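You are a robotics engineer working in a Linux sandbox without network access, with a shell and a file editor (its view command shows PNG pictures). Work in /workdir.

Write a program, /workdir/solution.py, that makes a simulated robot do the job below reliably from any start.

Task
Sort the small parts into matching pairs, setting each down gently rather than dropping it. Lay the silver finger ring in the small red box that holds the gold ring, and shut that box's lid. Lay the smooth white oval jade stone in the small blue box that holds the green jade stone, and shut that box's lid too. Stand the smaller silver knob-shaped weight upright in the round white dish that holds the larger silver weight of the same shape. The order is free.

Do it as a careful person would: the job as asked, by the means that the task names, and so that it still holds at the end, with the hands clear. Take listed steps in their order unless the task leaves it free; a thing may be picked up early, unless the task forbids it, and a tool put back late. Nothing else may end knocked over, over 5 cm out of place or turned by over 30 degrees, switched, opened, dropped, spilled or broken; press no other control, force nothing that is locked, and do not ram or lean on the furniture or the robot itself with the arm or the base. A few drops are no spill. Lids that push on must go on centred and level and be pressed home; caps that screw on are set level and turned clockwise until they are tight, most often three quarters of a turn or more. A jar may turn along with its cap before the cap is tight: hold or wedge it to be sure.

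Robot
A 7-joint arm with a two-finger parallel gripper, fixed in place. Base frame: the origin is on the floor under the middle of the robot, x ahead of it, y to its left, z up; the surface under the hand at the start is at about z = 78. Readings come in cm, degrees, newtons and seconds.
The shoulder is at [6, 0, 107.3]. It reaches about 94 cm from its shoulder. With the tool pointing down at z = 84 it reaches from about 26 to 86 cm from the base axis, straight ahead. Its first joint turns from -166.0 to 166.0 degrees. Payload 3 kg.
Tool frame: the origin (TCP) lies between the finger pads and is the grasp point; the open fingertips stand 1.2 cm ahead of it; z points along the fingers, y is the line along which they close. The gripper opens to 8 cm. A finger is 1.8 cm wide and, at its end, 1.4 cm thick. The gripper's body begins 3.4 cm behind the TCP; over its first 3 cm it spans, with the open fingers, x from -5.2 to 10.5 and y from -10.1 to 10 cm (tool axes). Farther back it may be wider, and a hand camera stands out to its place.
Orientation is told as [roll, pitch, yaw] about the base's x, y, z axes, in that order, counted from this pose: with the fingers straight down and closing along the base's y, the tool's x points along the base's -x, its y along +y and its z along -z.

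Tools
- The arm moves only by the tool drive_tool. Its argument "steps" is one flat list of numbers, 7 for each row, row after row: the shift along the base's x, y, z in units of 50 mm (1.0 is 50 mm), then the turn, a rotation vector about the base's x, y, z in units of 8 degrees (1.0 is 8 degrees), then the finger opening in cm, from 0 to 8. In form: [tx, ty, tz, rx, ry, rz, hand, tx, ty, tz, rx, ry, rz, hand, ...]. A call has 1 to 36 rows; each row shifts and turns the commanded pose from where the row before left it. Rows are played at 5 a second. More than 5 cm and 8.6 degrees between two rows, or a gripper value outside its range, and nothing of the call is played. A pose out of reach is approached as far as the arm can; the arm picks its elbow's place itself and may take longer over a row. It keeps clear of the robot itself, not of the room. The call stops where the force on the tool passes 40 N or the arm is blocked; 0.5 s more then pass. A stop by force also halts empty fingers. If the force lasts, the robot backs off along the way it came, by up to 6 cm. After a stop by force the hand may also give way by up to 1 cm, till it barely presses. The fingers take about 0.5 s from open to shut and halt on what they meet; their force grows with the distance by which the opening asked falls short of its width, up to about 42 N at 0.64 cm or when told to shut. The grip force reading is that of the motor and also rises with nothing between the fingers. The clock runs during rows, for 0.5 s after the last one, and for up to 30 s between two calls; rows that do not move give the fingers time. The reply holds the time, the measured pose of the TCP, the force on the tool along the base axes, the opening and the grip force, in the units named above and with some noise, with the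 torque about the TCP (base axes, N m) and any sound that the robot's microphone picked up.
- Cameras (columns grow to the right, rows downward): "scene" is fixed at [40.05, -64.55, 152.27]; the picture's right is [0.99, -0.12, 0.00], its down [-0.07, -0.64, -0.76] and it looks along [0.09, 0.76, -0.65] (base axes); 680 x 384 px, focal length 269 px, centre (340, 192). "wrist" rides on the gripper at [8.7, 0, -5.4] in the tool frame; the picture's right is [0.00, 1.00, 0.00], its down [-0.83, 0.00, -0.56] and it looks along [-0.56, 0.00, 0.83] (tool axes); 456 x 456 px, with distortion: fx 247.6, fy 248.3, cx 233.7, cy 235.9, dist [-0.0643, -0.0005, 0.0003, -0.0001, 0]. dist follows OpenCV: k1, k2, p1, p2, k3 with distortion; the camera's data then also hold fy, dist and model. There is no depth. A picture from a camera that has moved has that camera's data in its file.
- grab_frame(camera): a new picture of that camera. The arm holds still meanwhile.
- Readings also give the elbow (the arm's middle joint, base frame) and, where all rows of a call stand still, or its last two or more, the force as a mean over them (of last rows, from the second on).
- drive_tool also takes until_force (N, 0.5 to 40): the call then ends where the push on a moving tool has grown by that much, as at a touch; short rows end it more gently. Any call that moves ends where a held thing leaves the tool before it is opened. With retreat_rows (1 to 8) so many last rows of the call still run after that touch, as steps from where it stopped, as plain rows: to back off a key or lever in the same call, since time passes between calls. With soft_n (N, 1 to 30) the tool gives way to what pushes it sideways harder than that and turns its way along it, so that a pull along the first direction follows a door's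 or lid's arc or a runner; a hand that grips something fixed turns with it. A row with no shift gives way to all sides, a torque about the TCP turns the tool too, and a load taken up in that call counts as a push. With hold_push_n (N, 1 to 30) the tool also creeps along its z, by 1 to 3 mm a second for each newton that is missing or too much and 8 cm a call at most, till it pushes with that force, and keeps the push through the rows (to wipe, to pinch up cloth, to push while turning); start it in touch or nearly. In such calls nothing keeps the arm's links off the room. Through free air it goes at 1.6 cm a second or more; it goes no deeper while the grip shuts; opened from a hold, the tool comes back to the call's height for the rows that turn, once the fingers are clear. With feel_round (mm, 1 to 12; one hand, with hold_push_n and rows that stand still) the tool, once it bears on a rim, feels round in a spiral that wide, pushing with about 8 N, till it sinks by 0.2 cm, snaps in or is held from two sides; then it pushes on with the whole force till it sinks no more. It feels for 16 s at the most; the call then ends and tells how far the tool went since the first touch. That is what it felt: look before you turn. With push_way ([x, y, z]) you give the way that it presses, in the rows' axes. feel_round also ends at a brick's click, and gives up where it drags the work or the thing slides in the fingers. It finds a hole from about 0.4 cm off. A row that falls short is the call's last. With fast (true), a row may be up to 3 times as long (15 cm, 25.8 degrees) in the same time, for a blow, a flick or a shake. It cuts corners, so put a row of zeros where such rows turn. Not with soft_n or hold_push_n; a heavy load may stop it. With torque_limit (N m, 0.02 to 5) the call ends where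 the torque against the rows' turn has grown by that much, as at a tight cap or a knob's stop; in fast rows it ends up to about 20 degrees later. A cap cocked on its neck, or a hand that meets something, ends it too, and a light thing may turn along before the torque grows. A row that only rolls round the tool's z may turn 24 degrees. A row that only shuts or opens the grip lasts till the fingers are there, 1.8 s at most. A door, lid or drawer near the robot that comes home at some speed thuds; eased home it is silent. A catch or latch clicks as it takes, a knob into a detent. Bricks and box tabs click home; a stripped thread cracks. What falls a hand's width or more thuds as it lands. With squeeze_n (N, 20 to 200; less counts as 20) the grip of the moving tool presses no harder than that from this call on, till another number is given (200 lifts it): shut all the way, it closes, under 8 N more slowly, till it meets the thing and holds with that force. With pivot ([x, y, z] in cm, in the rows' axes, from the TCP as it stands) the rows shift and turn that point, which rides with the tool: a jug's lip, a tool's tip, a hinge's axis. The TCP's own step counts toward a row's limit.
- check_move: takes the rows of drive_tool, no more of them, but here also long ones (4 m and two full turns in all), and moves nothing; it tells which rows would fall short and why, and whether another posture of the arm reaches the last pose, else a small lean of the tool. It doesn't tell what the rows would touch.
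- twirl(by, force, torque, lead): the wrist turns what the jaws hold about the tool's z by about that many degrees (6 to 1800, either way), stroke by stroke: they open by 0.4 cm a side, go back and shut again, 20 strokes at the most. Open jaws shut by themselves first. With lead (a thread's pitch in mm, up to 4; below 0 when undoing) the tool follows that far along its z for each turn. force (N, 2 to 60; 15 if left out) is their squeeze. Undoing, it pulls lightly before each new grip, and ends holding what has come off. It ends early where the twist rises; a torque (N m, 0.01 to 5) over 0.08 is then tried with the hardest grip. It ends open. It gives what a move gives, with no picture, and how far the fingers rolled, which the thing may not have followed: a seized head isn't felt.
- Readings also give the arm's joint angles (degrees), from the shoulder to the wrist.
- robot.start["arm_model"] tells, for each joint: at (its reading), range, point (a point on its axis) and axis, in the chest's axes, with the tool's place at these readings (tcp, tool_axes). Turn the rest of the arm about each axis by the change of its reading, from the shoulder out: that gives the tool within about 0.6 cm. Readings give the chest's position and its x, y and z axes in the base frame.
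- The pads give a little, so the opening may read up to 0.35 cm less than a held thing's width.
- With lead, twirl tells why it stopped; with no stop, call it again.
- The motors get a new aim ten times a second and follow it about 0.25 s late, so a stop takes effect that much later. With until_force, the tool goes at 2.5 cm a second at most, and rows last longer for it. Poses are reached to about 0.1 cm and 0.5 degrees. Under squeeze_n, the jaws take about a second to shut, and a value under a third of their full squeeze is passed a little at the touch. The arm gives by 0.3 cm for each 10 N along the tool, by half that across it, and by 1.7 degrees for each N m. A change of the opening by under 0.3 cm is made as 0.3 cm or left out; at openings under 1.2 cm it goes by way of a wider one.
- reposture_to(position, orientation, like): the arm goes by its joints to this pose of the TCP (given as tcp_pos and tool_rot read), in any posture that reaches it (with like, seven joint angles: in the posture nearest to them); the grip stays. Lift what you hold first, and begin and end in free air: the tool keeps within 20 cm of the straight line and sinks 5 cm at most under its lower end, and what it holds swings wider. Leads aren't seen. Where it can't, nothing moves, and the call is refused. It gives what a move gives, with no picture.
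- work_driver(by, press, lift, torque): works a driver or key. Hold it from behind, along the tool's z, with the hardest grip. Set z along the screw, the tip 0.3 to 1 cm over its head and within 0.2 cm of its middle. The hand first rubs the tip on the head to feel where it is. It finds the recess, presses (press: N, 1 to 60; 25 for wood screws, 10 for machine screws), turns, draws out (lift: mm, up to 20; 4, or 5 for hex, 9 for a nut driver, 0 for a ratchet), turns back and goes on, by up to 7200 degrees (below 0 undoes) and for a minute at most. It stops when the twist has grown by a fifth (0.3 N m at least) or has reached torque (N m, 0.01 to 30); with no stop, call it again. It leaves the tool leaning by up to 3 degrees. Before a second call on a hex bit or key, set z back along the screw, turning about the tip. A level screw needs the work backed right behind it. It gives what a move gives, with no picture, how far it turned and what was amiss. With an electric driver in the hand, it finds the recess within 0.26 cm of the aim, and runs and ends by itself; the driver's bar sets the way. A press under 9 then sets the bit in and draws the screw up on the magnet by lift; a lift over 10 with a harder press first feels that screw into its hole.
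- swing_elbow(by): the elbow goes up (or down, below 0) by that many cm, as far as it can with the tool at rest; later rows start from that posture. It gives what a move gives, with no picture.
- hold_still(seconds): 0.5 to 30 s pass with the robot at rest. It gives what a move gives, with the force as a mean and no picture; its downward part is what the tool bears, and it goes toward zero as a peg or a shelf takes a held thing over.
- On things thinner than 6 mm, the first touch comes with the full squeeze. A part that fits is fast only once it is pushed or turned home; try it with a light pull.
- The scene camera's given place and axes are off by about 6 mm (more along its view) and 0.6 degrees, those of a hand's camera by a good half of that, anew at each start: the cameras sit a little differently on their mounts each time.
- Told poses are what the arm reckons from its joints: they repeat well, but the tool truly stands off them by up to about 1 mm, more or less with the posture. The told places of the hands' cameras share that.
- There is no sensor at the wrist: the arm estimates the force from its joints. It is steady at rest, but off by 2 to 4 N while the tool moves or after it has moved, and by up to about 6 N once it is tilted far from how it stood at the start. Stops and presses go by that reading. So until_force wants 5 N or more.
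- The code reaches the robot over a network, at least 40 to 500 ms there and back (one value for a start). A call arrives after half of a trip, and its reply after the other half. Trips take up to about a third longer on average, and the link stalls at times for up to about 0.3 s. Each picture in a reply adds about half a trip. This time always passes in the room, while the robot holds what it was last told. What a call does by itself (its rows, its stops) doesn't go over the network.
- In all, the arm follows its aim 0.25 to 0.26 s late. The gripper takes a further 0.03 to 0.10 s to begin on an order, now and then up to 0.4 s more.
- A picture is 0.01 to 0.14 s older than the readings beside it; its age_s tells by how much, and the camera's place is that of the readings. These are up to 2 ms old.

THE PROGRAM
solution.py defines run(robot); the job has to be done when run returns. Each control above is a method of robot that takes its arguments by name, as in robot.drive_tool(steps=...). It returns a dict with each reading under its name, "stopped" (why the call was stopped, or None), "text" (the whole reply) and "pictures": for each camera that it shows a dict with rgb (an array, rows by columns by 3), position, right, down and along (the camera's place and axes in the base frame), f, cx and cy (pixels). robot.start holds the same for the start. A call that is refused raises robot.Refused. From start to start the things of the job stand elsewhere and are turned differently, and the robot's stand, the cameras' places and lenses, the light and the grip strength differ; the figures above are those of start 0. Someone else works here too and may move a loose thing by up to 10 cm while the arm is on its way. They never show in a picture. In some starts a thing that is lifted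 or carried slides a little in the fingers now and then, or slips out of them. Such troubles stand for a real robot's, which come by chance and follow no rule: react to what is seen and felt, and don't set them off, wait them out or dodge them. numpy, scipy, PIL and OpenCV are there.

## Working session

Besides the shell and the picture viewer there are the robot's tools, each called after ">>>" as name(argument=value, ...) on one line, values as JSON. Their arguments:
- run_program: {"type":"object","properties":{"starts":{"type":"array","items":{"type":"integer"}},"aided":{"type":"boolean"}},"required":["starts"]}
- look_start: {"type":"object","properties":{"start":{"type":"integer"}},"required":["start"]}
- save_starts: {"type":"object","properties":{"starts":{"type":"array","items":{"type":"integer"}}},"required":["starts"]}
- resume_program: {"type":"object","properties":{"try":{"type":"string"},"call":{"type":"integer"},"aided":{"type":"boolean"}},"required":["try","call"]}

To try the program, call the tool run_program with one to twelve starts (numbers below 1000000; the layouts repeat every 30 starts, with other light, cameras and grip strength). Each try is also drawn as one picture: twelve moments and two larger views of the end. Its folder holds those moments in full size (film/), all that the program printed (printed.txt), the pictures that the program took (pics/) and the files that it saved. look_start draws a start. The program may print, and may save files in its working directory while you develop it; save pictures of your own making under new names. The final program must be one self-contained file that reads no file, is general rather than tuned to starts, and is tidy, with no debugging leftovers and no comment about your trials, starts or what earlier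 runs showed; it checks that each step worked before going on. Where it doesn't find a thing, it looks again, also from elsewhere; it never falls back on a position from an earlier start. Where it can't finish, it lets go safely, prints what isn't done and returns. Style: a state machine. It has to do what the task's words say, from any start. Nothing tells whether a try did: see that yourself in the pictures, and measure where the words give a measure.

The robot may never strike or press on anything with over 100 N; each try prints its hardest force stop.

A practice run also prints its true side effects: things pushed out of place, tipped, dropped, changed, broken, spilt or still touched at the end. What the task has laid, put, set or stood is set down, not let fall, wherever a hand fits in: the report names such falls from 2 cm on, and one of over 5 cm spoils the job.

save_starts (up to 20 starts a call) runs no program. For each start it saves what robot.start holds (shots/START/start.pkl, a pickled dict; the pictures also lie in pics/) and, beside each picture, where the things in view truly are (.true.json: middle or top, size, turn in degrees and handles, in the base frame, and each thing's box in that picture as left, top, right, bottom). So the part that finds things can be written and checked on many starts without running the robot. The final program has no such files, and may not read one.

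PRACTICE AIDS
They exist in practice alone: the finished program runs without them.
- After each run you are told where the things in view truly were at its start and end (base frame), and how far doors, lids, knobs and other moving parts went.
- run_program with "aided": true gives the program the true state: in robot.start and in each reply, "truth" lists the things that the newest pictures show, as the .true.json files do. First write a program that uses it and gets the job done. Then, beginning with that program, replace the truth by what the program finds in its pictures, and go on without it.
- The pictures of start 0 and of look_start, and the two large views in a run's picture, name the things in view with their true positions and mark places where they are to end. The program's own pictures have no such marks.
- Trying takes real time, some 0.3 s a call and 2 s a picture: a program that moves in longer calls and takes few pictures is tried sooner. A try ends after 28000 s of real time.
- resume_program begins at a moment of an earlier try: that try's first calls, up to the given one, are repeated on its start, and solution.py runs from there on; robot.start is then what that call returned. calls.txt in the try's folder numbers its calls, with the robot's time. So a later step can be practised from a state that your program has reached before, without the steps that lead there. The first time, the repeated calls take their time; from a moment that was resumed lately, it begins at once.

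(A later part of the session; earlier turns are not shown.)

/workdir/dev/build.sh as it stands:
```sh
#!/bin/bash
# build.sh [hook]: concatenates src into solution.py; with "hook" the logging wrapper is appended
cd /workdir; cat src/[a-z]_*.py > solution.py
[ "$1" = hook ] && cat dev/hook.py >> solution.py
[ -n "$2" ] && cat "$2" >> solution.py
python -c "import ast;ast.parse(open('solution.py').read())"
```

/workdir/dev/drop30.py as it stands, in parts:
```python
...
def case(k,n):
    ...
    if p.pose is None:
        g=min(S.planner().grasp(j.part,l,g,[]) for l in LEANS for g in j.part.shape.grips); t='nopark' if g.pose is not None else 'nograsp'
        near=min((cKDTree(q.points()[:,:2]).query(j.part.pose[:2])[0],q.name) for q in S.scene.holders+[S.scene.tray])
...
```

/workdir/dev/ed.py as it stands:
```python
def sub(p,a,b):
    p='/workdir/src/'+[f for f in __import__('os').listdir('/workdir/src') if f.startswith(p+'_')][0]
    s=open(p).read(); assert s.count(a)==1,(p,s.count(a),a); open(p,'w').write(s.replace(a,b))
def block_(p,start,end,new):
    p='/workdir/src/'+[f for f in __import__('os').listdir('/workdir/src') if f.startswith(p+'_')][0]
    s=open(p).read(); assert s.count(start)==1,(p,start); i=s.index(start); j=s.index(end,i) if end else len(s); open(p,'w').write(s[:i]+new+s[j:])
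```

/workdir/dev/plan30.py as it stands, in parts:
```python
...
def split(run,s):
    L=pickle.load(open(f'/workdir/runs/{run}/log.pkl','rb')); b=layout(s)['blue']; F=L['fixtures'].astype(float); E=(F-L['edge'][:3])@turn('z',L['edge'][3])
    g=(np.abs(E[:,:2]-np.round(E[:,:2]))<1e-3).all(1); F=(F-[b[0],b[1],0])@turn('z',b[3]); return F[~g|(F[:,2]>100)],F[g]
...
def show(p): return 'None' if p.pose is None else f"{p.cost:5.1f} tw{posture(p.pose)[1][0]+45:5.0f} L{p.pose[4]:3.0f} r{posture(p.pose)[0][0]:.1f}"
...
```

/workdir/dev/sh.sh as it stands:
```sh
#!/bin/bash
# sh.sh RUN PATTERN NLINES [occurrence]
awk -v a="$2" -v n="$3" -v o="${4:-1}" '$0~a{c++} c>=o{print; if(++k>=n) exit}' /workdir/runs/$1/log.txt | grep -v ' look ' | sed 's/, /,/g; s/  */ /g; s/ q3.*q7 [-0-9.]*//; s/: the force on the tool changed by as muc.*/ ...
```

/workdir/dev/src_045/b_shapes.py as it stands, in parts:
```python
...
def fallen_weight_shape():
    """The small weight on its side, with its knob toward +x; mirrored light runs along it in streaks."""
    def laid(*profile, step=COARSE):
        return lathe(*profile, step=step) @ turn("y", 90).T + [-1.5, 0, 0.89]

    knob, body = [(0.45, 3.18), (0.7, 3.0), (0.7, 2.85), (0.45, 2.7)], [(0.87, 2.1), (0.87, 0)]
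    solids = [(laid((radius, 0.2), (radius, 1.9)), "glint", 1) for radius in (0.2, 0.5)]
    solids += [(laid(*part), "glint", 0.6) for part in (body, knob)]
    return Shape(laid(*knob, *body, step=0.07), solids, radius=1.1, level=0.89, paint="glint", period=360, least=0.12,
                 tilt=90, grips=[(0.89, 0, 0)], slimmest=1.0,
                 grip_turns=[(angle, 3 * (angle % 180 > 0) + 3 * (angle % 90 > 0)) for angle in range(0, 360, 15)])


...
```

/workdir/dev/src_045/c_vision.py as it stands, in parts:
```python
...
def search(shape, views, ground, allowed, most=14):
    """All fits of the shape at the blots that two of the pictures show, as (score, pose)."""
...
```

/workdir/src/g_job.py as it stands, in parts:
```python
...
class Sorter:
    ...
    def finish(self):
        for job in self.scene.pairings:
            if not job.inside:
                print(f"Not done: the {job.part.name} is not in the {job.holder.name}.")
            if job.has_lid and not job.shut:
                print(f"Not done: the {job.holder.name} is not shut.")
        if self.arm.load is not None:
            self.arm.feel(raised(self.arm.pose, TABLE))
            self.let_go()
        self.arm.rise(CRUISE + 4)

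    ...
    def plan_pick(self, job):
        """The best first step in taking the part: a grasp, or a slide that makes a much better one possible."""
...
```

```bash
cd /workdir && sed -i 's/grasp(j.part,l,g,\[\])/grasp(j.part,l,g)/' dev/drop30.py && (timeout 550 python dev/drop30.py 1 60 0 > dev/p_a.txt 2>&1 &  timeout 550 python dev/drop30.py 2 40 0 > dev/p_b.txt 2>&1; wait); cat dev/p_a.txt dev/p_b.txt | cut -c1-300
```

```text
20 nograsp r53 axis-az -11 0.3 red box
part 1 n 60 inf 1 costs [7, 7, 7, 8, 8, 8, 8, 8, 8, 8, 8, 8, 9, 9, 9, 9, 9, 9, 9, 9, 10, 10, 10, 10, 10, 10, 10, 10, 10, 11, 11, 11, 11, 12, 12, 12, 12, 13, 13, 13, 14, 14, 15, 16, 17, 17, 17, 17, 17, 18, 18, 20, 21, 22, 22, 25, 28, 32, 36]
5 nograsp r83 axis-az -80 2.2 white dish
13 nograsp r86 axis-az -62 7.5 white dish
35 nograsp r83 axis-az -25 2.0 white dish
39 nograsp r86 axis-az 66 4.6 white dish
part 2 n 40 inf 4 costs [11, 12, 13, 13, 13, 15, 16, 17, 32, 32, 32, 32, 33, 33, 34, 35, 35, 35, 35, 36, 36, 36, 37, 38, 39, 39, 39, 39, 39, 39, 40, 41, 42, 42, 46, 51]
```

```bash
cd /workdir && python - <<'E'
exec(open('dev/ed.py').read())
sub('b','tilt=90, grips=[(0.89, 0, 0)], slimmest=1.0,','tilt=90, grips=[(0.89, 0, 0)], slimmest=1.0, slide_cost=40,')
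sub('g','''            if job.has_lid and not job.shut:
''','''            elif job.fell:
                print(f"Not done gently: the {job.part.name} fell into the {job.holder.name}, where no hand fits.")
            if job.has_lid and not job.shut:
''')
E
cat > dev/t59.py <<'E'
import sys; B=sys.argv[1:]; sys.argv=['x']
exec(open('/workdir/dev/drop30.py').read())
for n in B[1:]:
    S,j,s=case(int(B[0]),int(n)); out=[]
    for q in range(4):
        p=S.plan_pick(j)
        if p.slide_to is None: out.append('grasp '+show(p)); break
        out.append(f"SLIDE {show(p)} by {np.round(p.part_to-j.part.pose,1)}"); j.part.pose=p.part_to
    print(n,np.round(j.part.pose),np.round(j.holder.pose),' | '.join(out))
E
python dev/t59.py 2 5 13 35 39; python dev/t59.py 1 20
```

```text
5 [ 67.  51.  78. 120.] [60. 54. 78.  0.] SLIDE  78.4 tw  163 L-15 r70.3 by [  0.8  -5.6   0.  -23. ] | grasp  36.8 tw   95 L 20 r70.5
13 [ 74.  51.  78. 180.] [60. 54. 78.  0.] SLIDE  82.1 tw  164 L-25 r71.0 by [ 2.3 -5.2  0.  22. ] | grasp  35.8 tw  127 L-25 r70.6
35 [  65.   58.   78. -161.] [60. 54. 78.  0.] grasp None
39 [59. 65. 78. 75.] [65. 54. 78.  0.] SLIDE  87.0 tw  177 L-25 r70.5 by [ -5.2   2.1   0.  -38. ] | grasp  41.5 tw   34 L 20 r70.3
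20 [  45.   36.   78. -148.] [45. 28. 78. 12.] grasp None
```

```bash
cd /workdir && dev/build.sh hook && awk 'length>120' src/*.py; python -m pyflakes solution.py 2>/dev/null | head; cat dev/sum.py | head -30
```

```text
"""sum.py RUNPREFIX: states, setbacks, weakest finds, true end places"""
import sys,glob,re,pickle; sys.path.insert(0,'dev')
import numpy as np
for r in sorted(glob.glob(f'runs/{sys.argv[1]}*')):
    L=open(r+'/log.txt').read().split('\n'); out=[]
    for l in L:
        if l.startswith('== ') and l.split()[1] not in('choose','recover'): w=l.split(); out.append(w[1][:4]+(':'+w[3][0] if w[1] in('pick','seek') else ''))
        if l.startswith('!!'): out.append('['+l[11:90]+']')
        if 'still' in l and 'False' in l: out.append('(moved?)')
    d=pickle.load(open(r+'/log.pkl','rb')); T=d['views'][-1]['truth']; s=''
    for a,b in(('jade','blue'),('ring','red'),('weight','dish')):
        if a in T and b in T: s+=f" {a}:{np.hypot(*(T[a]-T[b])[:2]):.1f}/z{T[a][2]:.1f}"
    no=[re.sub(r' tilt.*','',l[7:]).replace(' NO','') for l in L if l.startswith('  find') and ' NO' in l]
    print(r[5:],' '.join(out),'|',s,'| NO:',', '.join(no[:8]),len(no))
```

>>> run_program(starts=[2165,2196,2328,2344,2361,2392], aided=true)

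```text
start 2165: the program ran to its end; ended at 503 s after 201 calls; force stops 0; side effects: none; picture: runs/046_start2165/film.png
truly, at the start (base frame, cm): ring middle [10.7, 42.1, 78.4], turned 138.0 degrees; stone box middle [16.3, 56.8, 79.3], turned 157.0 degrees; red box lid middle [14.2, 51.9, 84.5], turned to 105.0 degrees (shut 0.0, open 105.0); jade stone middle [25.4, 76.3, 78.9], turned 148.0 degrees; stone box middle [42.0, 54.0, 79.3], turned 0.0 degrees; blue box lid middle [42.0, 59.3, 84.5], turned to 105.0 degrees (shut 0.0, open 105.0); test weight middle [68.2, 55.5, 79.6], turned -40.0 degrees; gel dish top [60.0, 54.0, 78.4], turned 0.0 degrees; zoom knob middle [-9.9, 65.9, 111.9], turned to 0.0 degrees (shut 0.0, open 180.0); ring middle [17.5, 56.5, 78.8], turned 157.0 degrees; focus knob middle [-14.8, 63.5, 97.7], turned to -0.8 degrees (shut -90.0, open 180.0); microscope lamp switch middle [-7.8, 59.4, 81.5], turned to -12.0 degrees (shut -12.0, open 12.0); microscope head middle [-16.1, 70.2, 112.2], slid to -0.0 (shut -0.6, open 1.2); test ticket middle [17.0, 73.5, 78.0], turned 3.0 degrees; gem microscope middle [-13.7, 75.5, 91.1], turned 0.0 degrees; amethyst stone middle [31.5, 70.9, 79.1], turned 7.0 degrees
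truly, at the end (base frame, cm): stone box middle [16.3, 56.9, 79.3], turned 157.0 degrees; red box lid middle [16.5, 57.3, 81.4], turned to -0.0 degrees (shut 0.0, open 105.0); blue box lid middle [42.1, 53.6, 81.4], turned to -0.0 degrees (shut 0.0, open 105.0); test weight middle [61.3, 53.4, 80.0], turned 69.0 degrees; gel dish top [60.0, 54.0, 78.4], turned 0.0 degrees; test weight middle [58.5, 54.0, 80.4], turned 0.0 degrees; desiccant dish middle [60.0, 54.0, 80.0], turned 0.0 degrees; diamond tester middle [63.1, 70.5, 79.0], turned 0.0 degrees; rubber stamp middle [77.5, 71.0, 81.9], turned -17.0 degrees; reference mirror middle [50.0, 70.0, 79.0], turned 0.0 degrees; loupe middle [58.1, 77.3, 78.8], turned 12.0 degrees; turquoise stone middle [43.0, 71.2, 78.8], turned 101.0 degrees; ink pad middle [90.0, 71.8, 78.8], turned -90.0 degrees; jade bangle middle [62.5, 83.0, 78.6], turned 0.0 degrees; sapphire stone middle [42.5, 76.3, 78.9], turned -71.0 degrees; ruby stone middle [36.4, 70.6, 79.0], turned 54.0 degrees
truly, parts that move: red box lid turns from 0 (shut) to 105 (open) degrees: 105 at the start, -0 to 105 on the way, -0 at the end; blue box lid turns from 0 (shut) to 105 (open) degrees: 105 at the start, -0 to 105 on the way, -0 at the end; zoom knob turns from 0 (shut) to 180 (open) degrees: 0 at the start, 0 to 0 on the way, 0 at the end; focus knob turns from -90 (shut) to 180 (open) degrees: -0.8 at the start, -0.8 to -0.8 on the way, -0.8 at the end; microscope lamp switch turns from -12 (shut) to 12 (open) degrees: -12 at the start, -12 to -12 on the way, -12 at the end; microscope head slides from -6 (shut) to 12 (open) mm: -0 at the start, -0 to -0 on the way, -0 at the end; cabinet plus button slides from 0 (shut) to 2 (open) mm: -0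 at the start, -0 to -0 on the way, -0 at the end; cabinet minus button slides from 0 (shut) to 2 (open) mm: -0 at the start, -0 to -0 on the way, -0 at the end

start 2196: the program ran to its end; ended at 540 s after 231 calls; force stops 0; side effects: none; picture: runs/046_start2196/film.png
truly, at the start (base frame, cm): ring middle [23.4, 43.2, 78.4], turned 33.0 degrees; stone box middle [22.2, 50.9, 79.3], turned -69.0 degrees; red box lid middle [27.1, 52.8, 84.5], turned to 105.0 degrees (shut 0.0, open 105.0); jade stone middle [30.4, 71.3, 78.9], turned 148.0 degrees; stone box middle [47.0, 49.0, 79.3], turned 0.0 degrees; blue box lid middle [47.0, 54.3, 84.5], turned to 105.0 degrees (shut 0.0, open 105.0); test weight middle [60.9, 60.8, 79.6], turned -73.0 degrees; gel dish top [65.0, 49.0, 78.4], turned 0.0 degrees; jade stone middle [46.0, 49.0, 78.9], turned 0.0 degrees
truly, at the end (base frame, cm): stone box middle [22.2, 50.9, 79.3], turned -69.0 degrees; red box lid middle [21.8, 50.7, 81.4], turned to -0.0 degrees (shut 0.0, open 105.0); stone box middle [47.1, 49.1, 79.3], turned 0.0 degrees; blue box lid middle [47.1, 48.6, 81.4], turned to -0.0 degrees (shut 0.0, open 105.0); test weight middle [66.3, 48.9, 80.0], turned -138.0 degrees; gel dish top [65.0, 49.0, 78.4], turned 0.0 degrees; test weight middle [63.5, 49.0, 80.4], turned 0.0 degrees; desiccant dish middle [65.0, 49.0, 80.0], turned 0.0 degrees; diamond tester power button middle [63.0, 65.5, 80.1], slid to -0.0 (shut 0.0, open 0.2); reference mirror middle [55.0, 65.0, 79.0], turned 0.0 degrees; diamond tester middle [68.1, 65.5, 79.0], turned 0.0 degrees; turquoise stone middle [48.0, 66.1, 78.8], turned 101.0 degrees; loupe middle [63.1, 72.3, 78.8], turned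 12.0 degrees; ruby stone middle [41.4, 65.6, 79.0], turned 54.0 degrees; sapphire stone middle [47.5, 71.3, 78.9], turned -71.0 degrees; rubber stamp middle [82.5, 66.0, 81.9], turned -17.0 degrees
truly, parts that move: red box lid turns from 0 (shut) to 105 (open) degrees: 105 at the start, -0 to 105 on the way, -0 at the end; blue box lid turns from 0 (shut) to 105 (open) degrees: 105 at the start, -0 to 105 on the way, -0 at the end; zoom knob turns from 0 (shut) to 180 (open) degrees: 0 at the start, 0 to 0 on the way, 0 at the end; focus knob turns from -90 (shut) to 180 (open) degrees: -0.8 at the start, -0.8 to -0.8 on the way, -0.8 at the end; microscope head slides from -6 (shut) to 12 (open) mm: -0 at the start, -0 to -0 on the way, -0 at the end; microscope lamp switch turns from -12 (shut) to 12 (open) degrees: -12 at the start, -12 to -12 on the way, -12 at the end; cabinet plus button slides from 0 (shut) to 2 (open) mm: -0 at the start, -0 to -0 on the way, -0 at the end; cabinet minus button slides from 0 (shut) to 2 (open) mm: -0 at the start, -0 to -0 on the way, -0 at the end
pick: the white jade has slipped out

start 2328: the program ran to its end; ended at 626 s after 254 calls; force stops 1, the hardest at 40 N; side effects: none; picture: runs/046_start2328/film.png
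truly, at the start (base frame, cm): ring middle [9.9, 46.2, 78.4], turned -14.0 degrees; stone box middle [18.8, 61.8, 79.3], turned -24.0 degrees; red box lid middle [21.0, 66.6, 84.5], turned to 105.0 degrees (shut 0.0, open 105.0); jade stone middle [25.4, 76.3, 78.9], turned 148.0 degrees; stone box middle [42.0, 54.0, 79.3], turned 0.0 degrees; blue box lid middle [42.0, 59.3, 84.5], turned to 105.0 degrees (shut 0.0, open 105.0); test weight middle [73.1, 52.2, 79.6], turned -74.0 degrees; gel dish top [60.0, 54.0, 78.4], turned 0.0 degrees; zoom knob middle [-9.9, 65.9, 111.9], turned to 0.0 degrees (shut 0.0, open 180.0); focus knob middle [-14.8, 63.5, 97.7], turned to -0.8 degrees (shut -90.0, open 180.0); microscope lamp switch middle [-7.8, 59.4, 81.5], turned to -12.0 degrees (shut -12.0, open 12.0); microscope head middle [-16.1, 70.2, 112.2], slid to -0.0 (shut -0.6, open 1.2); ring middle [17.6, 62.1, 78.8], turned -24.0 degrees; gem microscope middle [-13.7, 75.5, 91.1], turned 0.0 degrees
truly, at the end (base frame, cm): stone box middle [18.8, 61.9, 79.3], turned -24.0 degrees; red box lid middle [18.6, 61.5, 81.4], turned to -0.0 degrees (shut 0.0, open 105.0); stone box middle [42.1, 54.1, 79.3], turned 0.0 degrees; blue box lid middle [42.1, 53.6, 81.4], turned to -0.0 degrees (shut 0.0, open 105.0); test weight middle [61.3, 53.5, 80.0], turned 48.0 degrees; gel dish top [60.0, 54.0, 78.4], turned 0.0 degrees; test weight middle [58.5, 54.0, 80.4], turned 0.0 degrees; desiccant dish middle [60.0, 54.0, 80.0], turned 0.0 degrees; diamond tester middle [63.1, 70.5, 79.0], turned 0.0 degrees; rubber stamp middle [77.5, 71.0, 81.9], turned -17.0 degrees; reference mirror middle [50.0, 70.0, 79.0], turned 0.0 degrees; loupe middle [58.1, 77.3, 78.8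], turned 12.0 degrees; turquoise stone middle [43.0, 71.2, 78.8], turned 101.0 degrees; ink pad middle [90.0, 71.8, 78.8], turned -90.0 degrees; jade bangle middle [62.5, 83.0, 78.6], turned 0.0 degrees; sapphire stone middle [42.5, 76.3, 78.9], turned -71.0 degrees
truly, parts that move: red box lid turns from 0 (shut) to 105 (open) degrees: 105 at the start, -0 to 105 on the way, -0 at the end; blue box lid turns from 0 (shut) to 105 (open) degrees: 105 at the start, -0 to 105 on the way, -0 at the end; zoom knob turns from 0 (shut) to 180 (open) degrees: 0 at the start, 0 to 0 on the way, 0 at the end; focus knob turns from -90 (shut) to 180 (open) degrees: -0.8 at the start, -0.8 to -0.8 on the way, -0.8 at the end; microscope lamp switch turns from -12 (shut) to 12 (open) degrees: -12 at the start, -12 to -12 on the way, -12 at the end; microscope head slides from -6 (shut) to 12 (open) mm: -0 at the start, -0 to -0 on the way, -0 at the end; cabinet plus button slides from 0 (shut) to 2 (open) mm: -0 at the start, -0 to -0 on the way, -0 at the end; cabinet minus button slides from 0 (shut) to 2 (open) mm: -0 at the start, -0 to -0 on the way, -0 at the end

start 2344: the program ran to its end; ended at 489 s after 210 calls; force stops 0; side effects: none; picture: runs/046_start2344/film.png
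truly, at the start (base frame, cm): ring middle [49.3, 53.3, 78.4], turned -63.0 degrees; stone box middle [8.6, 50.8, 79.3], turned -27.0 degrees; red box lid middle [11.1, 55.5, 84.5], turned to 105.0 degrees (shut 0.0, open 105.0); jade stone middle [25.4, 81.3, 78.9], turned 148.0 degrees; stone box middle [42.0, 59.0, 79.3], turned 0.0 degrees; blue box lid middle [42.0, 64.3, 84.5], turned to 105.0 degrees (shut 0.0, open 105.0); test weight middle [33.2, 67.5, 79.6], turned 154.0 degrees; gel dish top [60.0, 59.0, 78.4], turned 0.0 degrees; ring middle [7.4, 51.2, 78.8], turned -27.0 degrees; jade stone middle [41.0, 59.0, 78.9], turned 0.0 degrees; microscope lamp switch middle [-7.8, 64.4, 81.5], turned to -12.0 degrees (shut -12.0, open 12.0); focus knob middle [-14.8, 68.5, 97.7], turned to -0.8 degrees (shut -90.0, open 180.0); amethyst stone middle [31.5, 75.9, 79.1], turned 7.0 degrees; test ticket middle [17.0, 78.5, 78.0], turned 3.0 degrees; ruby stone middle [36.4, 75.6, 79.0], turned 54.0 degrees
truly, at the end (base frame, cm): stone box middle [8.7, 50.9, 79.3], turned -27.0 degrees; red box lid middle [8.5, 50.5, 81.4], turned to -0.0 degrees (shut 0.0, open 105.0); stone box middle [42.1, 59.1, 79.3], turned 0.0 degrees; blue box lid middle [42.1, 58.6, 81.4], turned to -0.0 degrees (shut 0.0, open 105.0); test weight middle [61.2, 58.8, 80.0], turned 158.0 degrees; gel dish top [60.0, 59.0, 78.4], turned 0.0 degrees; test weight middle [58.5, 59.0, 80.4], turned 0.0 degrees; desiccant dish middle [60.0, 59.0, 80.0], turned 0.0 degrees; diamond tester middle [63.1, 75.5, 79.0], turned 0.0 degrees; reference mirror middle [50.0, 75.0, 79.0], turned 0.0 degrees; rubber stamp middle [77.5, 76.0, 81.9], turned -17.0 degrees; loupe middle [58.1, 82.3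, 78.8], turned 12.0 degrees; turquoise stone middle [43.0, 76.1, 78.8], turned 101.0 degrees; sapphire stone middle [42.5, 81.3, 78.9], turned -71.0 degrees; jade bangle middle [62.5, 88.0, 78.6], turned 0.0 degrees; ruby stone middle [36.4, 75.6, 79.0], turned 54.0 degrees
truly, parts that move: red box lid turns from 0 (shut) to 105 (open) degrees: 105 at the start, -0 to 105 on the way, -0 at the end; blue box lid turns from 0 (shut) to 105 (open) degrees: 105 at the start, -0 to 105 on the way, -0 at the end; microscope lamp switch turns from -12 (shut) to 12 (open) degrees: -12 at the start, -12 to -12 on the way, -12 at the end; focus knob turns from -90 (shut) to 180 (open) degrees: -0.8 at the start, -0.8 to -0.8 on the way, -0.8 at the end; microscope head slides from -6 (shut) to 12 (open) mm: -0 at the start, -0 to -0 on the way, -0 at the end; cabinet plus button slides from 0 (shut) to 2 (open) mm: -0 at the start, -0 to -0 on the way, -0 at the end; cabinet minus button slides from 0 (shut) to 2 (open) mm: -0 at the start, -0 to -0 on the way, -0 at the end; cabinet drying button slides from 0 (shut) to 2 (open) mm: -0 at the start, -0 to -0 on the way, -0 at the end

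start 2361: the program ran to its end; ended at 520 s after 226 calls; force stops 0; side effects: none; picture: runs/046_start2361/film.png
truly, at the start (base frame, cm): ring middle [48.9, 48.2, 78.4], turned 145.0 degrees; stone box middle [11.4, 59.3, 79.3], turned 63.0 degrees; red box lid middle [6.7, 61.7, 84.5], turned to 105.0 degrees (shut 0.0, open 105.0); jade stone middle [30.4, 81.3, 78.9], turned 148.0 degrees; stone box middle [47.0, 59.0, 79.3], turned 0.0 degrees; blue box lid middle [47.0, 64.3, 84.5], turned to 105.0 degrees (shut 0.0, open 105.0); test weight middle [73.7, 57.9, 79.6], turned 46.0 degrees; gel dish top [65.0, 59.0, 78.4], turned 0.0 degrees; focus knob middle [-9.8, 68.5, 97.7], turned to -0.8 degrees (shut -90.0, open 180.0); zoom knob middle [-4.9, 70.9, 111.9], turned to 0.0 degrees (shut 0.0, open 180.0); microscope lamp switch middle [-2.8, 64.4, 81.5], turned to -12.0 degrees (shut -12.0, open 12.0); microscope head middle [-11.1, 75.2, 112.2], slid to -0.0 (shut -0.6, open 1.2); ring middle [11.0, 58.1, 78.8], turned 63.0 degrees; gem microscope middle [-8.7, 80.5, 91.1], turned 0.0 degrees
truly, at the end (base frame, cm): stone box middle [11.4, 59.4, 79.3], turned 63.0 degrees; red box lid middle [11.9, 59.2, 81.4], turned to -0.0 degrees (shut 0.0, open 105.0); stone box middle [47.1, 59.1, 79.3], turned 0.0 degrees; blue box lid middle [47.1, 58.6, 81.4], turned to -0.0 degrees (shut 0.0, open 105.0); test weight middle [65.3, 57.8, 80.0], turned 111.0 degrees; gel dish top [65.0, 59.0, 78.4], turned 0.0 degrees; test weight middle [63.5, 59.0, 80.4], turned 0.0 degrees; desiccant dish middle [65.0, 59.0, 80.0], turned 0.0 degrees; diamond tester power button middle [63.0, 75.5, 80.1], slid to -0.0 (shut 0.0,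 open 0.2); reference mirror middle [55.0, 75.0, 79.0], turned 0.0 degrees; diamond tester middle [68.1, 75.5, 79.0], turned 0.0 degrees; turquoise stone middle [48.0, 76.1, 78.8], turned 101.0 degrees; loupe middle [63.1, 82.3, 78.8], turned 12.0 degrees; ruby stone middle [41.4, 75.6, 79.0], turned 54.0 degrees; sapphire stone middle [47.5, 81.3, 78.9], turned -71.0 degrees; quartz stone middle [42.4, 80.7, 79.0], turned -118.0 degrees
truly, parts that move: red box lid turns from 0 (shut) to 105 (open) degrees: 105 at the start, -0 to 105 on the way, -0 at the end; blue box lid turns from 0 (shut) to 105 (open) degrees: 105 at the start, -0 to 105 on the way, -0 at the end; focus knob turns from -90 (shut) to 180 (open) degrees: -0.8 at the start, -0.8 to -0.8 on the way, -0.8 at the end; zoom knob turns from 0 (shut) to 180 (open) degrees: 0 at the start, 0 to 0 on the way, 0 at the end; microscope lamp switch turns from -12 (shut) to 12 (open) degrees: -12 at the start, -12 to -12 on the way, -12 at the end; microscope head slides from -6 (shut) to 12 (open) mm: -0 at the start, -0 to -0 on the way, -0 at the end; cabinet plus button slides from 0 (shut) to 2 (open) mm: -0 at the start, -0 to -0 on the way, -0 at the end; cabinet minus button slides from 0 (shut) to 2 (open) mm: -0 at the start, -0 to -0 on the way, -0 at the end

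start 2392: the program ran to its end; ended at 440 s after 183 calls; force stops 0; side effects: none; picture: runs/046_start2392/film.png
truly, at the start (base frame, cm): ring middle [31.7, 67.0, 78.4], turned 166.0 degrees; stone box middle [9.7, 62.2, 79.3], turned 10.0 degrees; red box lid middle [8.8, 67.4, 84.5], turned to 105.0 degrees (shut 0.0, open 105.0); jade stone middle [20.4, 81.3, 78.9], turned 148.0 degrees; stone box middle [37.0, 59.0, 79.3], turned 0.0 degrees; blue box lid middle [37.0, 64.3, 84.5], turned to 105.0 degrees (shut 0.0, open 105.0); test weight middle [37.4, 69.1, 79.6], turned 109.0 degrees; gel dish top [55.0, 59.0, 78.4], turned 0.0 degrees; jade stone middle [36.0, 59.0, 78.9], turned 0.0 degrees; ring middle [8.6, 61.8, 78.8], turned 10.0 degrees; test weight middle [53.5, 59.0, 80.4], turned 0.0 degrees; desiccant dish middle [55.0, 59.0, 80.0], turned 0.0 degrees
truly, at the end (base frame, cm): stone box middle [9.7, 62.3, 79.3], turned 10.0 degrees; red box lid middle [9.8, 61.8, 81.4], turned to -0.0 degrees (shut 0.0, open 105.0); stone box middle [37.1, 59.1, 79.3], turned 0.0 degrees; blue box lid middle [37.1, 58.6, 81.4], turned to -0.0 degrees (shut 0.0, open 105.0); test weight middle [56.0, 57.9, 80.0], turned 117.0 degrees; gel dish top [55.0, 59.0, 78.4], turned 0.0 degrees; test weight middle [53.5, 59.0, 80.4], turned 0.0 degrees; desiccant dish middle [55.0, 59.0, 80.0], turned 0.0 degrees; diamond tester power button middle [53.0, 75.5, 80.1], slid to -0.0 (shut 0.0, open 0.2); diamond tester middle [58.1, 75.5, 79.0], turned 0.0 degrees; reference mirror middle [45.0, 75.0, 79.0], turned 0.0 degrees; loupe middle [53.1, 82.3, 78.8], turned 12.0 degrees; turquoise stone middle [38.0, 76.1, 78.8], turned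 101.0 degrees; rubber stamp middle [72.5, 76.0, 81.9], turned -17.0 degrees; sapphire stone middle [37.5, 81.3, 78.9], turned -71.0 degrees; ruby stone middle [31.4, 75.6, 79.0], turned 54.0 degrees
truly, parts that move: red box lid turns from 0 (shut) to 105 (open) degrees: 105 at the start, -0 to 105 on the way, -0 at the end; blue box lid turns from 0 (shut) to 105 (open) degrees: 105 at the start, -0 to 105 on the way, -0 at the end; zoom knob turns from 0 (shut) to 180 (open) degrees: 0 at the start, 0 to 0 on the way, 0 at the end; focus knob turns from -90 (shut) to 180 (open) degrees: -0.8 at the start, -0.8 to -0.8 on the way, -0.8 at the end; microscope lamp switch turns from -12 (shut) to 12 (open) degrees: -12 at the start, -12 to -12 on the way, -12 at the end; microscope head slides from -6 (shut) to 12 (open) mm: -0 at the start, -0 to -0 on the way, -0 at the end; cabinet plus button slides from 0 (shut) to 2 (open) mm: -0 at the start, -0 to -0 on the way, -0 at the end; diamond tester power button slides from 0 (shut) to 2 (open) mm: -0 at the start, -0 to -0 on the way, -0 at the end
```

```bash
cd /workdir; python dev/sum.py 046 | cut -c1-420; grep -n -i -E "40 N|force on the tool passed|SETBACK" runs/046_start2328/log.txt | cut -c1-260 | head
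```

```text
046_start2165 surv reac pick:r plac veri shut reac slid reac pick:j plac veri shut reac pick:w plac veri fini |  jade:1.0/z78.2 ring:0.5/z78.2 weight:1.4/z78.4 | NO: large weight 0.15 1
046_start2196 surv reac slid reac pick:j [pick the white jade has slipped out] reac pick:r plac veri shut reac (moved?) pick:j plac veri shut reac pick:w plac veri fini |  jade:0.9/z78.2 ring:1.4/z78.1 weight:1.3/z78.4 | NO: white jade 0.08, large weight 0.15 2
046_start2328 surv reac pick:r plac veri shut reac slid reac slid reac slid reac slid reac pick:j plac veri shut reac pick:w plac veri fini |  jade:1.5/z78.3 ring:1.4/z78.1 weight:1.4/z78.4 | NO: white dish 0.28, large weight 0.09 2
046_start2344 surv reac pick:r plac veri shut reac slid reac pick:j plac veri shut reac (moved?) pick:w plac veri fini |  jade:0.9/z78.2 ring:1.3/z78.2 weight:1.2/z78.4 | NO: small weight 0.01 1
046_start2361 surv reac pick:r plac veri shut reac slid reac pick:j plac veri shut reac pick:w plac veri fini |  jade:1.1/z78.2 ring:1.8/z78.2 weight:1.2/z78.4 | NO: white jade 0.21, large weight 0.08 2
046_start2392 surv reac slid reac pick:j plac veri shut reac pick:r plac veri shut reac pick:w plac veri fini |  jade:1.1/z78.2 ring:1.2/z78.2 weight:1.5/z78.4 | NO:  0
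121:   #97 t244 call 18 6 [10.14, 46.52, 79.27] [0.1, 0.0, 75.6] F [0.4, 0.0, -0.4] w 3.99 0.0 q3 6.7 q7 14.8 stopped in row 15: the force on the tool passed its limit at 
```

```bash
cd /workdir && W=150 dev/sh.sh 046_start2196 "== reach white" 62
```

```text
== reach white jade cpu 95
 plan 10.06 [30.45,71.57,80.7,30.0,0.0] 0.0
 #59 t167 call 6 [44.97,64.72,93.0] [-0.4,-0.1,44.9] F [0.1,-0.1,0.9] w 8.01 0.1 
 #60 t169 call 6 [30.48,71.6,93.0] [-0.3,0.1,30.1] F [0.6,-0.4,-0.6] w 8.01 0.1 
 find white jade OK 0.74 [30.09,71.27,78.4,-29.06] err [-0.31,-0.03,0.0,2.94]
 find tray OK 0.77 [38.86,68.54,78.0,0.0] next 0.16 err [-0.14,0.04,0.0,0.0]
 plan 9.88 [29.98,71.49,80.7,30.0,0.0] 0.0
 #62 t176 call 1 [29.95,71.52,92.97] [-0.2,0.2,30.2] F [0.9,0.4,-0.2] w 8.01 0.0 
 #63 t180 call 2 [29.94,71.53,92.98] [-0.2,0.2,30.2] F [1.0,0.5,-0.1] w 0.0 0.1 
 #64 t184 call 15 8 [29.89,71.57,85.64] [-0.2,0.2,30.2] F [0.8,0.7,1.1] w 0.0 0.0 
 still white jade True 0.59 [-0.06,-0.04]
== slide white jade cpu 107
 #66 t185 call 4 [29.99,71.53,82.19] [-0.2,0.2,30.2] F [0.4,1.4,1.0] w 0.0 0.0 
 #67 t189 call 16 6 [29.96,71.54,80.69] [-0.3,-0.2,29.9] F [0.3,-0.6,1.3] w 0.0 0.5 stopped in row 15
 #68 t190 call 5 [30.66,70.33,80.69] [0.4,0.0,28.8] F [-1.3,1.7,4.1] w 0.0 0.0 
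 #69 t191 call 3 [30.66,70.23,82.32] [0.2,0.1,28.9] F [1.7,-0.6,-0.9] w 0.0 0.1 
 #70 t193 call 6 [30.66,70.19,92.94] [0.2,0.1,28.9] F [0.2,0.5,-0.7] w 0.0 0.0 
 #71 t195 call 2 [30.67,70.2,92.96] [0.2,0.1,28.9] F [0.1,0.6,-0.5] w 8.01 0.0 
== reach white jade cpu 107
 plan 8.89 [30.65,70.11,79.82,144.94,-10.0] 3.7
 #72 t199 call 9 [30.7,70.13,92.98] [0.1,5.2,87.0] F [0.0,-1.7,0.2] w 8.01 0.0 
 #73 t202 call 9 [30.64,70.14,93.01] [0.3,9.9,145.1] F [0.7,-1.6,-0.7] w 8.01 0.0 
 find white jade OK 0.69 [31.32,70.03,78.4,-32.88] err [0.22,-0.07,0.0,0.12]
 find tray OK 0.76 [39.25,68.49,78.0,0.0] next 0.17 err [0.25,-0.01,0.0,0.0]
 plan 8.73 [31.15,69.96,79.82,147.12,-10.0] 3.7
 #75 t205 call 1 [31.1,69.98,92.93] [0.3,9.9,147.1] F [-1.7,-0.8,-0.2] w 8.01 0.1 
 #76 t208 call 2 [31.12,69.97,92.94] [0.3,9.9,147.1] F [-1.7,-0.8,-0.3] w 3.7 0.0 
 #77 t212 call 17 8 [31.17,69.96,84.81] [0.3,9.9,147.1] F [0.2,-0.3,2.5] w 3.7 0.1 
 still white jade True 0.75 [0.09,-0.08]
== pick white jade cpu 112
 #79 t214 call 4 [31.15,70.0,81.63] [0.3,10.0,147.1] F [-0.3,-0.8,0.9] w 3.7 0.0 
 #80 t218 call 18 6 [31.19,70.06,79.74] [0.3,9.9,147.0] F [-0.2,-1.0,1.7] w 3.7 0.0 stopped in row 17
 #81 t219 call 1 [31.14,69.87,79.78] [0.0,10.3,146.9] F [0.4,-0.4,0.3] w 3.7 0.1 
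 #82 t221 call 2 [31.11,69.89,79.83] [-0.1,10.3,147.3] F [0.0,0.1,-0.2] w 1.74 17.0 
 #83 t222 call 3 [31.08,69.92,81.79] [-0.1,10.3,147.4] F [-0.7,-0.6,-2.1] w 0.68 0.1 stopped in row 3: the held thing left the tool; the commande 
 #84 t224 call 6 [31.09,69.87,93.01] [-0.1,10.3,147.4] F [0.4,-0.8,-1.2] w 0.0 33.5 
!! SETBACK pick the white jade has slipped out
== recover white jade cpu 112
 #85 t225 call 2 [31.06,69.93,93.0] [-0.1,10.3,147.4] F [0.1,0.6,-0.5] w 8.01 0.0 
 #86 t226 call 2 [26.21,72.78,93.09] [-0.1,0.0,150.0] F [1.3,-0.2,0.7] w 8.01 0.0 
 #87 t228 call 0 [26.18,72.72,93.01] [-0.1,0.0,150.0] F [0.9,0.6,0.9] w 8.01 0.0 
 #89 t231 call 10 [29.35,71.58,93.02] [0.1,0.1,82.5] F [0.7,0.6,0.5] w 8.01 0.1 
 #90 t233 call 10 [32.63,70.34,93.02] [0.1,0.1,14.8] F [-0.1,0.8,-0.7] w 8.01 0.1 
 find white jade OK 0.48 [31.16,69.95,78.2,-31.88] next 0.16 err [0.06,-0.05,-0.2,1.12]
 find tray OK 0.6 [39.16,68.48,78.0,0.0] next 0.18 err [0.16,-0.02,0.0,0.0]
 find white jade OK 0.75 [31.08,69.97,78.4,-27.19] err [-0.02,-0.03,0.0,5.81]
== choose white jade cpu 115
== reach silver ring cpu 123
 plan 10.39 [23.2,43.28,79.42,99.75,10.0] 4.0
 #92 t248 call 7 [27.84,56.78,93.01] [-0.2,-5.3,57.7] F [0.1,1.4,0.8] w 8.01 0.1 
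 #93 t250 call 7 [23.21,43.33,93.01] [0.0,-9.9,99.7] F [0.3,0.4,0.1] w 8.01 0.1 
 find silver ring OK 0.68 [23.33,43.37,78.0,31.88] err [0.06,-0.04,0.0,-1.12]
 plan 10.13 [23.37,43.2,79.42,105.88,10.0] 4.0
 #95 t252 call 1 [23.34,43.26,93.07] [0.0,-9.9,105.9] F [-0.6,2.0,1.6] w 8.01 0.0 
 #96 t255 call 2 [23.33,43.26,93.06] [0.0,-9.8,105.9] F [-0.5,1.9,1.6] w 4.0 0.0 
```

```bash
cd /workdir && cat > dev/t60.py <<'E'
import re,glob
for f in sorted(glob.glob('runs/0[2-4]*/log.txt')):
    L=open(f).read().split('\n')
    for i,l in enumerate(L):
        if l.startswith('== pick white jade'):
            k=i+1
            while k<len(L) and not L[k].startswith('== '): k+=1
            seg=L[i:k]
            prev=[x for x in L[:k] if x.startswith('  plan')][-1]; fj=[x for x in L[:k] if x.startswith('  find white jade OK')][-1]
            p=eval(re.search(r'\[.*\]',prev)[0]); m=re.findall(r'\[[^\]]*\]',fj); j=eval(m[0]); e=eval(m[1]) if len(m)>1 else [0,0,0,0]
            g=[x for x in seg if re.search(r' w [\d.]+ (1\d|2\d|[5-9])\.',x)]
            if not g: continue
            pos=eval(re.findall(r'\[[^\]]*\]',g[0])[0]); w=re.search(r' w ([\d.]+) ([\d.]+)',g[0])
            import numpy as np
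            t=np.array(j)-e; d=t[:2]-pos[:2]; a=np.radians(p[3]); lean=np.radians(p[4])
            ahead=d@[np.cos(a),np.sin(a)]-1.2*np.sin(lean)
            tipz=pos[2]-1.2*np.cos(lean)+ahead*np.tan(lean)-t[2]
            last=[x for x in seg if ' w ' in x][-1]
            print(f[5:-8].ljust(14),f'lean {p[4]:3.0f} skew {((t[3]-p[3]+90)%180-90):4.0f} ahead {ahead:5.2f} tip {tipz:.2f} w {w[1]} F {w[2]} -> w',re.search(r' w ([\d.]+)',last)[1],'SLIP' if any('SETBACK' in x for x in seg) else '')
E
python dev/t60.py | sort -k3,3n | tail -75; cat dev/x6.py | head -40
```

```text
026_start62    lean -15 skew   22 ahead  0.44 tip 0.17 w 1.76 F 17.2 -> w 1.76 
026_start66    lean -15 skew   21 ahead  0.57 tip 0.09 w 1.73 F 17.4 -> w 1.73 
027_start61    lean -15 skew    2 ahead -0.06 tip 1.09 w 2.15 F 18.2 -> w 2.15 
025_start44    lean -10 skew   20 ahead  0.51 tip 0.20 w 1.75 F 19.7 -> w 1.75 
026_start65    lean -10 skew   -1 ahead  0.13 tip 0.26 w 1.72 F 20.4 -> w 1.72 
025_start41    lean   0 skew   15 ahead  0.27 tip 0.14 w 1.73 F 22.0 -> w 1.73 
025_start43    lean   0 skew   25 ahead  0.38 tip 0.09 w 1.75 F 18.0 -> w 1.75 
027_start61    lean   0 skew   30 ahead  0.36 tip 0.03 w 1.74 F 19.1 -> w 1.74 
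025_start50    lean   5 skew   26 ahead  0.23 tip 0.16 w 1.76 F 18.2 -> w 1.76 
026_start62    lean   5 skew   36 ahead  0.06 tip 0.11 w 1.74 F 21.1 -> w 1.74 
026_start65    lean   5 skew   24 ahead  0.20 tip 0.23 w 1.74 F 20.5 -> w 1.74 
027_start62    lean   5 skew   22 ahead  0.30 tip 0.24 w 1.72 F 16.5 -> w 1.72 
026_start61    lean  10 skew    5 ahead -0.03 tip 0.21 w 1.75 F 19.4 -> w 1.74 
026_start61    lean  10 skew   24 ahead  0.27 tip 0.29 w 1.68 F 19.8 -> w 1.68 
026_start66    lean  10 skew   35 ahead -0.27 tip 0.10 w 1.75 F 17.6 -> w 1.75 
025_start34    lean  15 skew    7 ahead -0.13 tip 0.37 w 1.68 F 18.2 -> w 1.68 


def run(robot):
    arm = Arm(robot); arm.opening = round(arm.width, 1)
    print('start', {k: robot.start[k] for k in ('tcp_pos', 'tool_rot', 'contact_force', 'gripper_width')}, _r(arm.pose), 'tip', arm.pose[2] - tip_depth(arm.pose[4]))
    def jade(tag):
        r = robot.grab_frame(camera='wrist'); _truth(r); j = _L['truth']['jade']; r = {**arm.reading, **r}
        d = (j[:3] - np.array(r['tcp_pos'])) @ turn('z', arm.pose[3])
        t = [t for t in r['truth'] if t['name'] == 'jade stone' and t['size'][0] > 3.1]
        print(tag, 'w', r['gripper_width'], r['gripper_force'], 'z', r['tcp_pos'][2], 'rel', _r(d), 'skew', round(wrapped(2 * (j[3] - arm.pose[3])) / 2), 'tilt', t and t[0]['tilt'], _r(r['contact_force'], 1), _r(_L['truth'].get('tray', 0)))
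    print('pad', pad_span(arm.pose[4], 0.47))
    jade('start')
    arm.grip(0); jade('shut')
    arm.grip(2.9); jade('open')Traceback (most recent call last):
  File "/workdir/dev/t60.py", line 10, in <module>
    p=eval(re.search(r'\[.*\]',prev)[0]); m=re.findall(r'\[[^\]]*\]',fj); j=eval(m[0]); e=eval(m[1]) if len(m)>1 else [0,0,0,0]
           ~~~~~~~~~~~~~~~~~~~~~~~~~^^^
TypeError: 'NoneType' object is not subscriptable
```

```bash
cd /workdir && sed -n 119,124p runs/046_start2328/log.txt | cut -c1-330; W=125 dev/sh.sh 046_start2328 "== reach white" 125 | grep -v "find tray" | grep -E "plan|find|==| 6 .*stopped|F.* w 0.0 .*" | head -70
```

```text
== pick silver ring cpu 94
   #96 t240 call 4  [10.15, 46.55, 81.14] [0.1, -0.1, 76.0] F [0.2, -0.1, 0.1] w 3.99 0.1 q3 7.7 q7 13.4  
   #97 t244 call 18 6 [10.14, 46.52, 79.27] [0.1, 0.0, 75.6] F [0.4, 0.0, -0.4] w 3.99 0.0 q3 6.7 q7 14.8 stopped in row 15: the force on the tool passed its limit at 
   #98 t245 call 1  [10.14, 46.53, 79.28] [0.1, 0.0, 76.1] F [0.1, 0.3, 0.0] w 3.99 0.0 q3 6.9 q7 14.3  
   #99 t247 call 2  [10.14, 46.54, 79.28] [0.1, 0.0, 76.1] F [0.0, 0.3, -0.1] w 2.15 18.0 q3 6.9 q7 14.3  
   #100 t248 call 3  [10.08, 46.53, 81.32] [0.1, 0.0, 76.1] F [-0.1, 0.2, -0.2] w 2.15 18.4 q3 8.1 q7 13.5  
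== reach white jade cpu 115
 plan 10.38 [25.35,76.46,80.7,75.0,0.0] 0.0
 find white jade OK 0.9 [25.6,76.33,78.4,-29.06] err [0.2,0.03,0.0,2.94]
 plan 10.7 [25.48,76.55,80.7,90.0,0.0] 0.0
 #133 t343 call 2 [25.46,76.53,92.97] [-0.1,0.0,90.1] F [0.9,1.1,0.2] w 0.0 20.0 
 #134 t347 call 15 8 [25.46,76.56,85.65] [-0.1,0.0,90.1] F [0.1,0.5,-0.4] w 0.0 19.9 
== slide white jade cpu 125
 #136 t350 call 4 [25.47,76.53,82.18] [-0.1,0.0,90.1] F [0.2,0.0,-0.1] w 0.0 20.0 
 #137 t353 call 16 6 [25.52,76.6,80.77] [-0.1,0.0,90.1] F [0.4,0.3,1.1] w 0.0 19.8 stopped in row 14
 #138 t356 call 10 [26.04,75.29,80.74] [0.4,0.1,28.8] F [0.3,0.1,4.9] w 0.0 20.1 
 #139 t358 call 3 [26.08,75.21,82.45] [0.2,0.2,28.8] F [0.0,0.5,-0.4] w 0.0 19.9 
 #140 t360 call 6 [26.07,75.19,92.93] [0.2,0.2,28.8] F [-0.3,0.5,-1.4] w 0.0 20.0 
== reach white jade cpu 125
 plan 9.81 [26.24,75.11,79.68,89.94,0.0] 3.0
 find white jade OK 0.84 [25.95,75.17,78.4,-46.94] err [0.25,-0.13,0.0,-6.94]
 plan 10.82 [25.89,75.24,80.7,105.0,0.0] 0.0
 #145 t376 call 2 [25.88,75.33,92.93] [0.1,0.0,105.1] F [0.7,0.7,0.0] w 0.0 21.0 
 #146 t380 call 15 8 [25.94,75.24,85.76] [0.1,0.0,105.1] F [0.2,0.7,-0.4] w 0.0 21.2 
== slide white jade cpu 131
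 #148 t382 call 4 [25.84,75.24,82.32] [0.1,0.0,105.1] F [0.7,0.0,-0.4] w 0.0 20.8 
 #149 t386 call 16 6 [25.87,75.35,80.77] [0.1,0.0,105.1] F [0.2,-0.7,0.8] w 0.0 21.5 stopped in row 14
 #150 t388 call 8 [26.19,74.98,80.76] [0.2,-0.7,61.6] F [-1.1,1.2,4.1] w 0.0 21.1 
 #151 t390 call 3 [26.14,74.84,82.49] [0.1,-0.5,61.7] F [-0.2,0.3,-0.6] w 0.0 21.5 
 #152 t392 call 6 [26.13,74.86,92.89] [0.1,-0.5,61.7] F [0.5,0.8,-0.7] w 0.0 21.1 
== reach white jade cpu 131
 plan 9.91 [26.35,74.9,79.68,90.06,0.0] 3.0
 find white jade OK 0.88 [26.14,74.91,78.4,-48.69] err [0.24,-0.09,0.0,-6.69]
 plan 10.52 [26.14,74.91,80.7,105.0,0.0] 0.0
 #157 t407 call 2 [26.14,74.92,92.99] [-0.2,0.2,104.9] F [0.5,0.6,-0.1] w 0.0 15.2 
 #158 t411 call 15 8 [26.17,74.92,85.6] [-0.2,0.2,104.9] F [0.9,0.3,0.2] w 0.0 16.1 
== slide white jade cpu 137
 #160 t413 call 4 [26.12,74.93,82.16] [-0.2,0.2,104.9] F [0.9,0.6,0.1] w 0.0 15.4 
 #161 t417 call 16 6 [26.14,74.97,80.78] [-0.3,0.0,104.9] F [0.5,-0.1,0.8] w 0.0 15.5 stopped in row 14
 #162 t419 call 7 [26.15,74.93,80.77] [0.5,-0.1,64.1] F [0.6,0.0,3.4] w 0.0 15.5 
 #163 t420 call 3 [26.17,74.81,82.44] [0.5,0.0,64.2] F [0.1,1.1,-0.9] w 0.0 15.4 
 #164 t423 call 6 [26.17,74.82,92.87] [0.5,0.0,64.2] F [0.4,-0.1,0.4] w 0.0 15.3 
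== reach white jade cpu 137
 plan 9.59 [26.14,74.91,79.68,90.31,0.0] 3.0
 find white jade OK 0.87 [26.16,74.79,78.4,-52.19] err [0.16,-0.11,0.0,-9.19]
 plan 10.51 [26.16,74.79,80.7,105.0,0.0] 0.0
 #169 t437 call 2 [26.15,74.79,93.0] [0.4,0.1,104.8] F [-0.3,0.6,0.8] w 0.0 7.7 
 #170 t441 call 15 8 [26.15,74.79,85.64] [0.4,0.1,104.8] F [0.8,-0.1,0.0] w 0.0 7.8 
== slide white jade cpu 143
 #172 t443 call 4 [26.19,74.78,82.12] [0.4,0.2,105.3] F [0.7,-0.3,0.0] w 0.0 7.7 
 #173 t447 call 16 6 [26.21,74.86,80.79] [0.4,0.2,105.3] F [0.6,0.5,0.7] w 0.0 8.1 stopped in row 15
 #174 t450 call 7 [26.12,74.78,80.77] [0.0,-0.4,66.7] F [1.3,0.9,3.7] w 0.0 7.8 
 #175 t451 call 3 [26.11,74.74,82.47] [0.0,-0.2,66.8] F [0.5,0.3,0.1] w 0.0 8.0 
 #176 t453 call 6 [26.1,74.74,92.91] [0.0,-0.2,66.8] F [-0.3,0.2,0.1] w 0.0 7.8 
== reach white jade cpu 143
 plan 9.58 [26.16,74.79,79.68,89.81,0.0] 3.0
 find white jade OK 0.81 [26.07,74.8,78.4,-51.75] err [0.17,-0.1,0.0,-7.75]
 plan 10.77 [26.01,74.88,79.82,128.25,-10.0] 2.6
== pick white jade cpu 146
 #185 t476 call 18 6 [26.02,74.93,79.82] [-0.1,10.2,128.1] F [0.3,0.3,2.1] w 2.61 0.0 stopped in row 16
== place white jade cpu 146
 plan 7.38 [42.43,52.47,80.74,90.0,5.0] 0.0
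 find blue box OK 0.7 tilt 105 [42.13,53.98,78.0,0.0] err [0.13,-0.02,0.0,0.0]
 find green jade OK 0.8 [41.13,53.82,78.4,6.56] err [0.13,-0.18,0.0,6.56]
 plan 8.47 [42.43,52.41,80.67,90.0,5.0] 0.0
== verify white jade cpu 148
 find blue box OK 0.94 tilt 105 [42.16,53.98,78.0,0.0] err [0.16,-0.02,0.0,0.0]
 find green jade OK 0.53 [41.07,54.04,78.4,20.62] err [0.07,0.04,0.0,20.62]
 find white jade OK 0.56 [42.86,52.69,78.4,-96.56] err [0.06,-0.01,0.1,-2.56]
== choose white jade cpu 149
== shut white jade cpu 152
 plan 0.0 [42.16,62.53,87.9,90.0,0.0] 0.0
```

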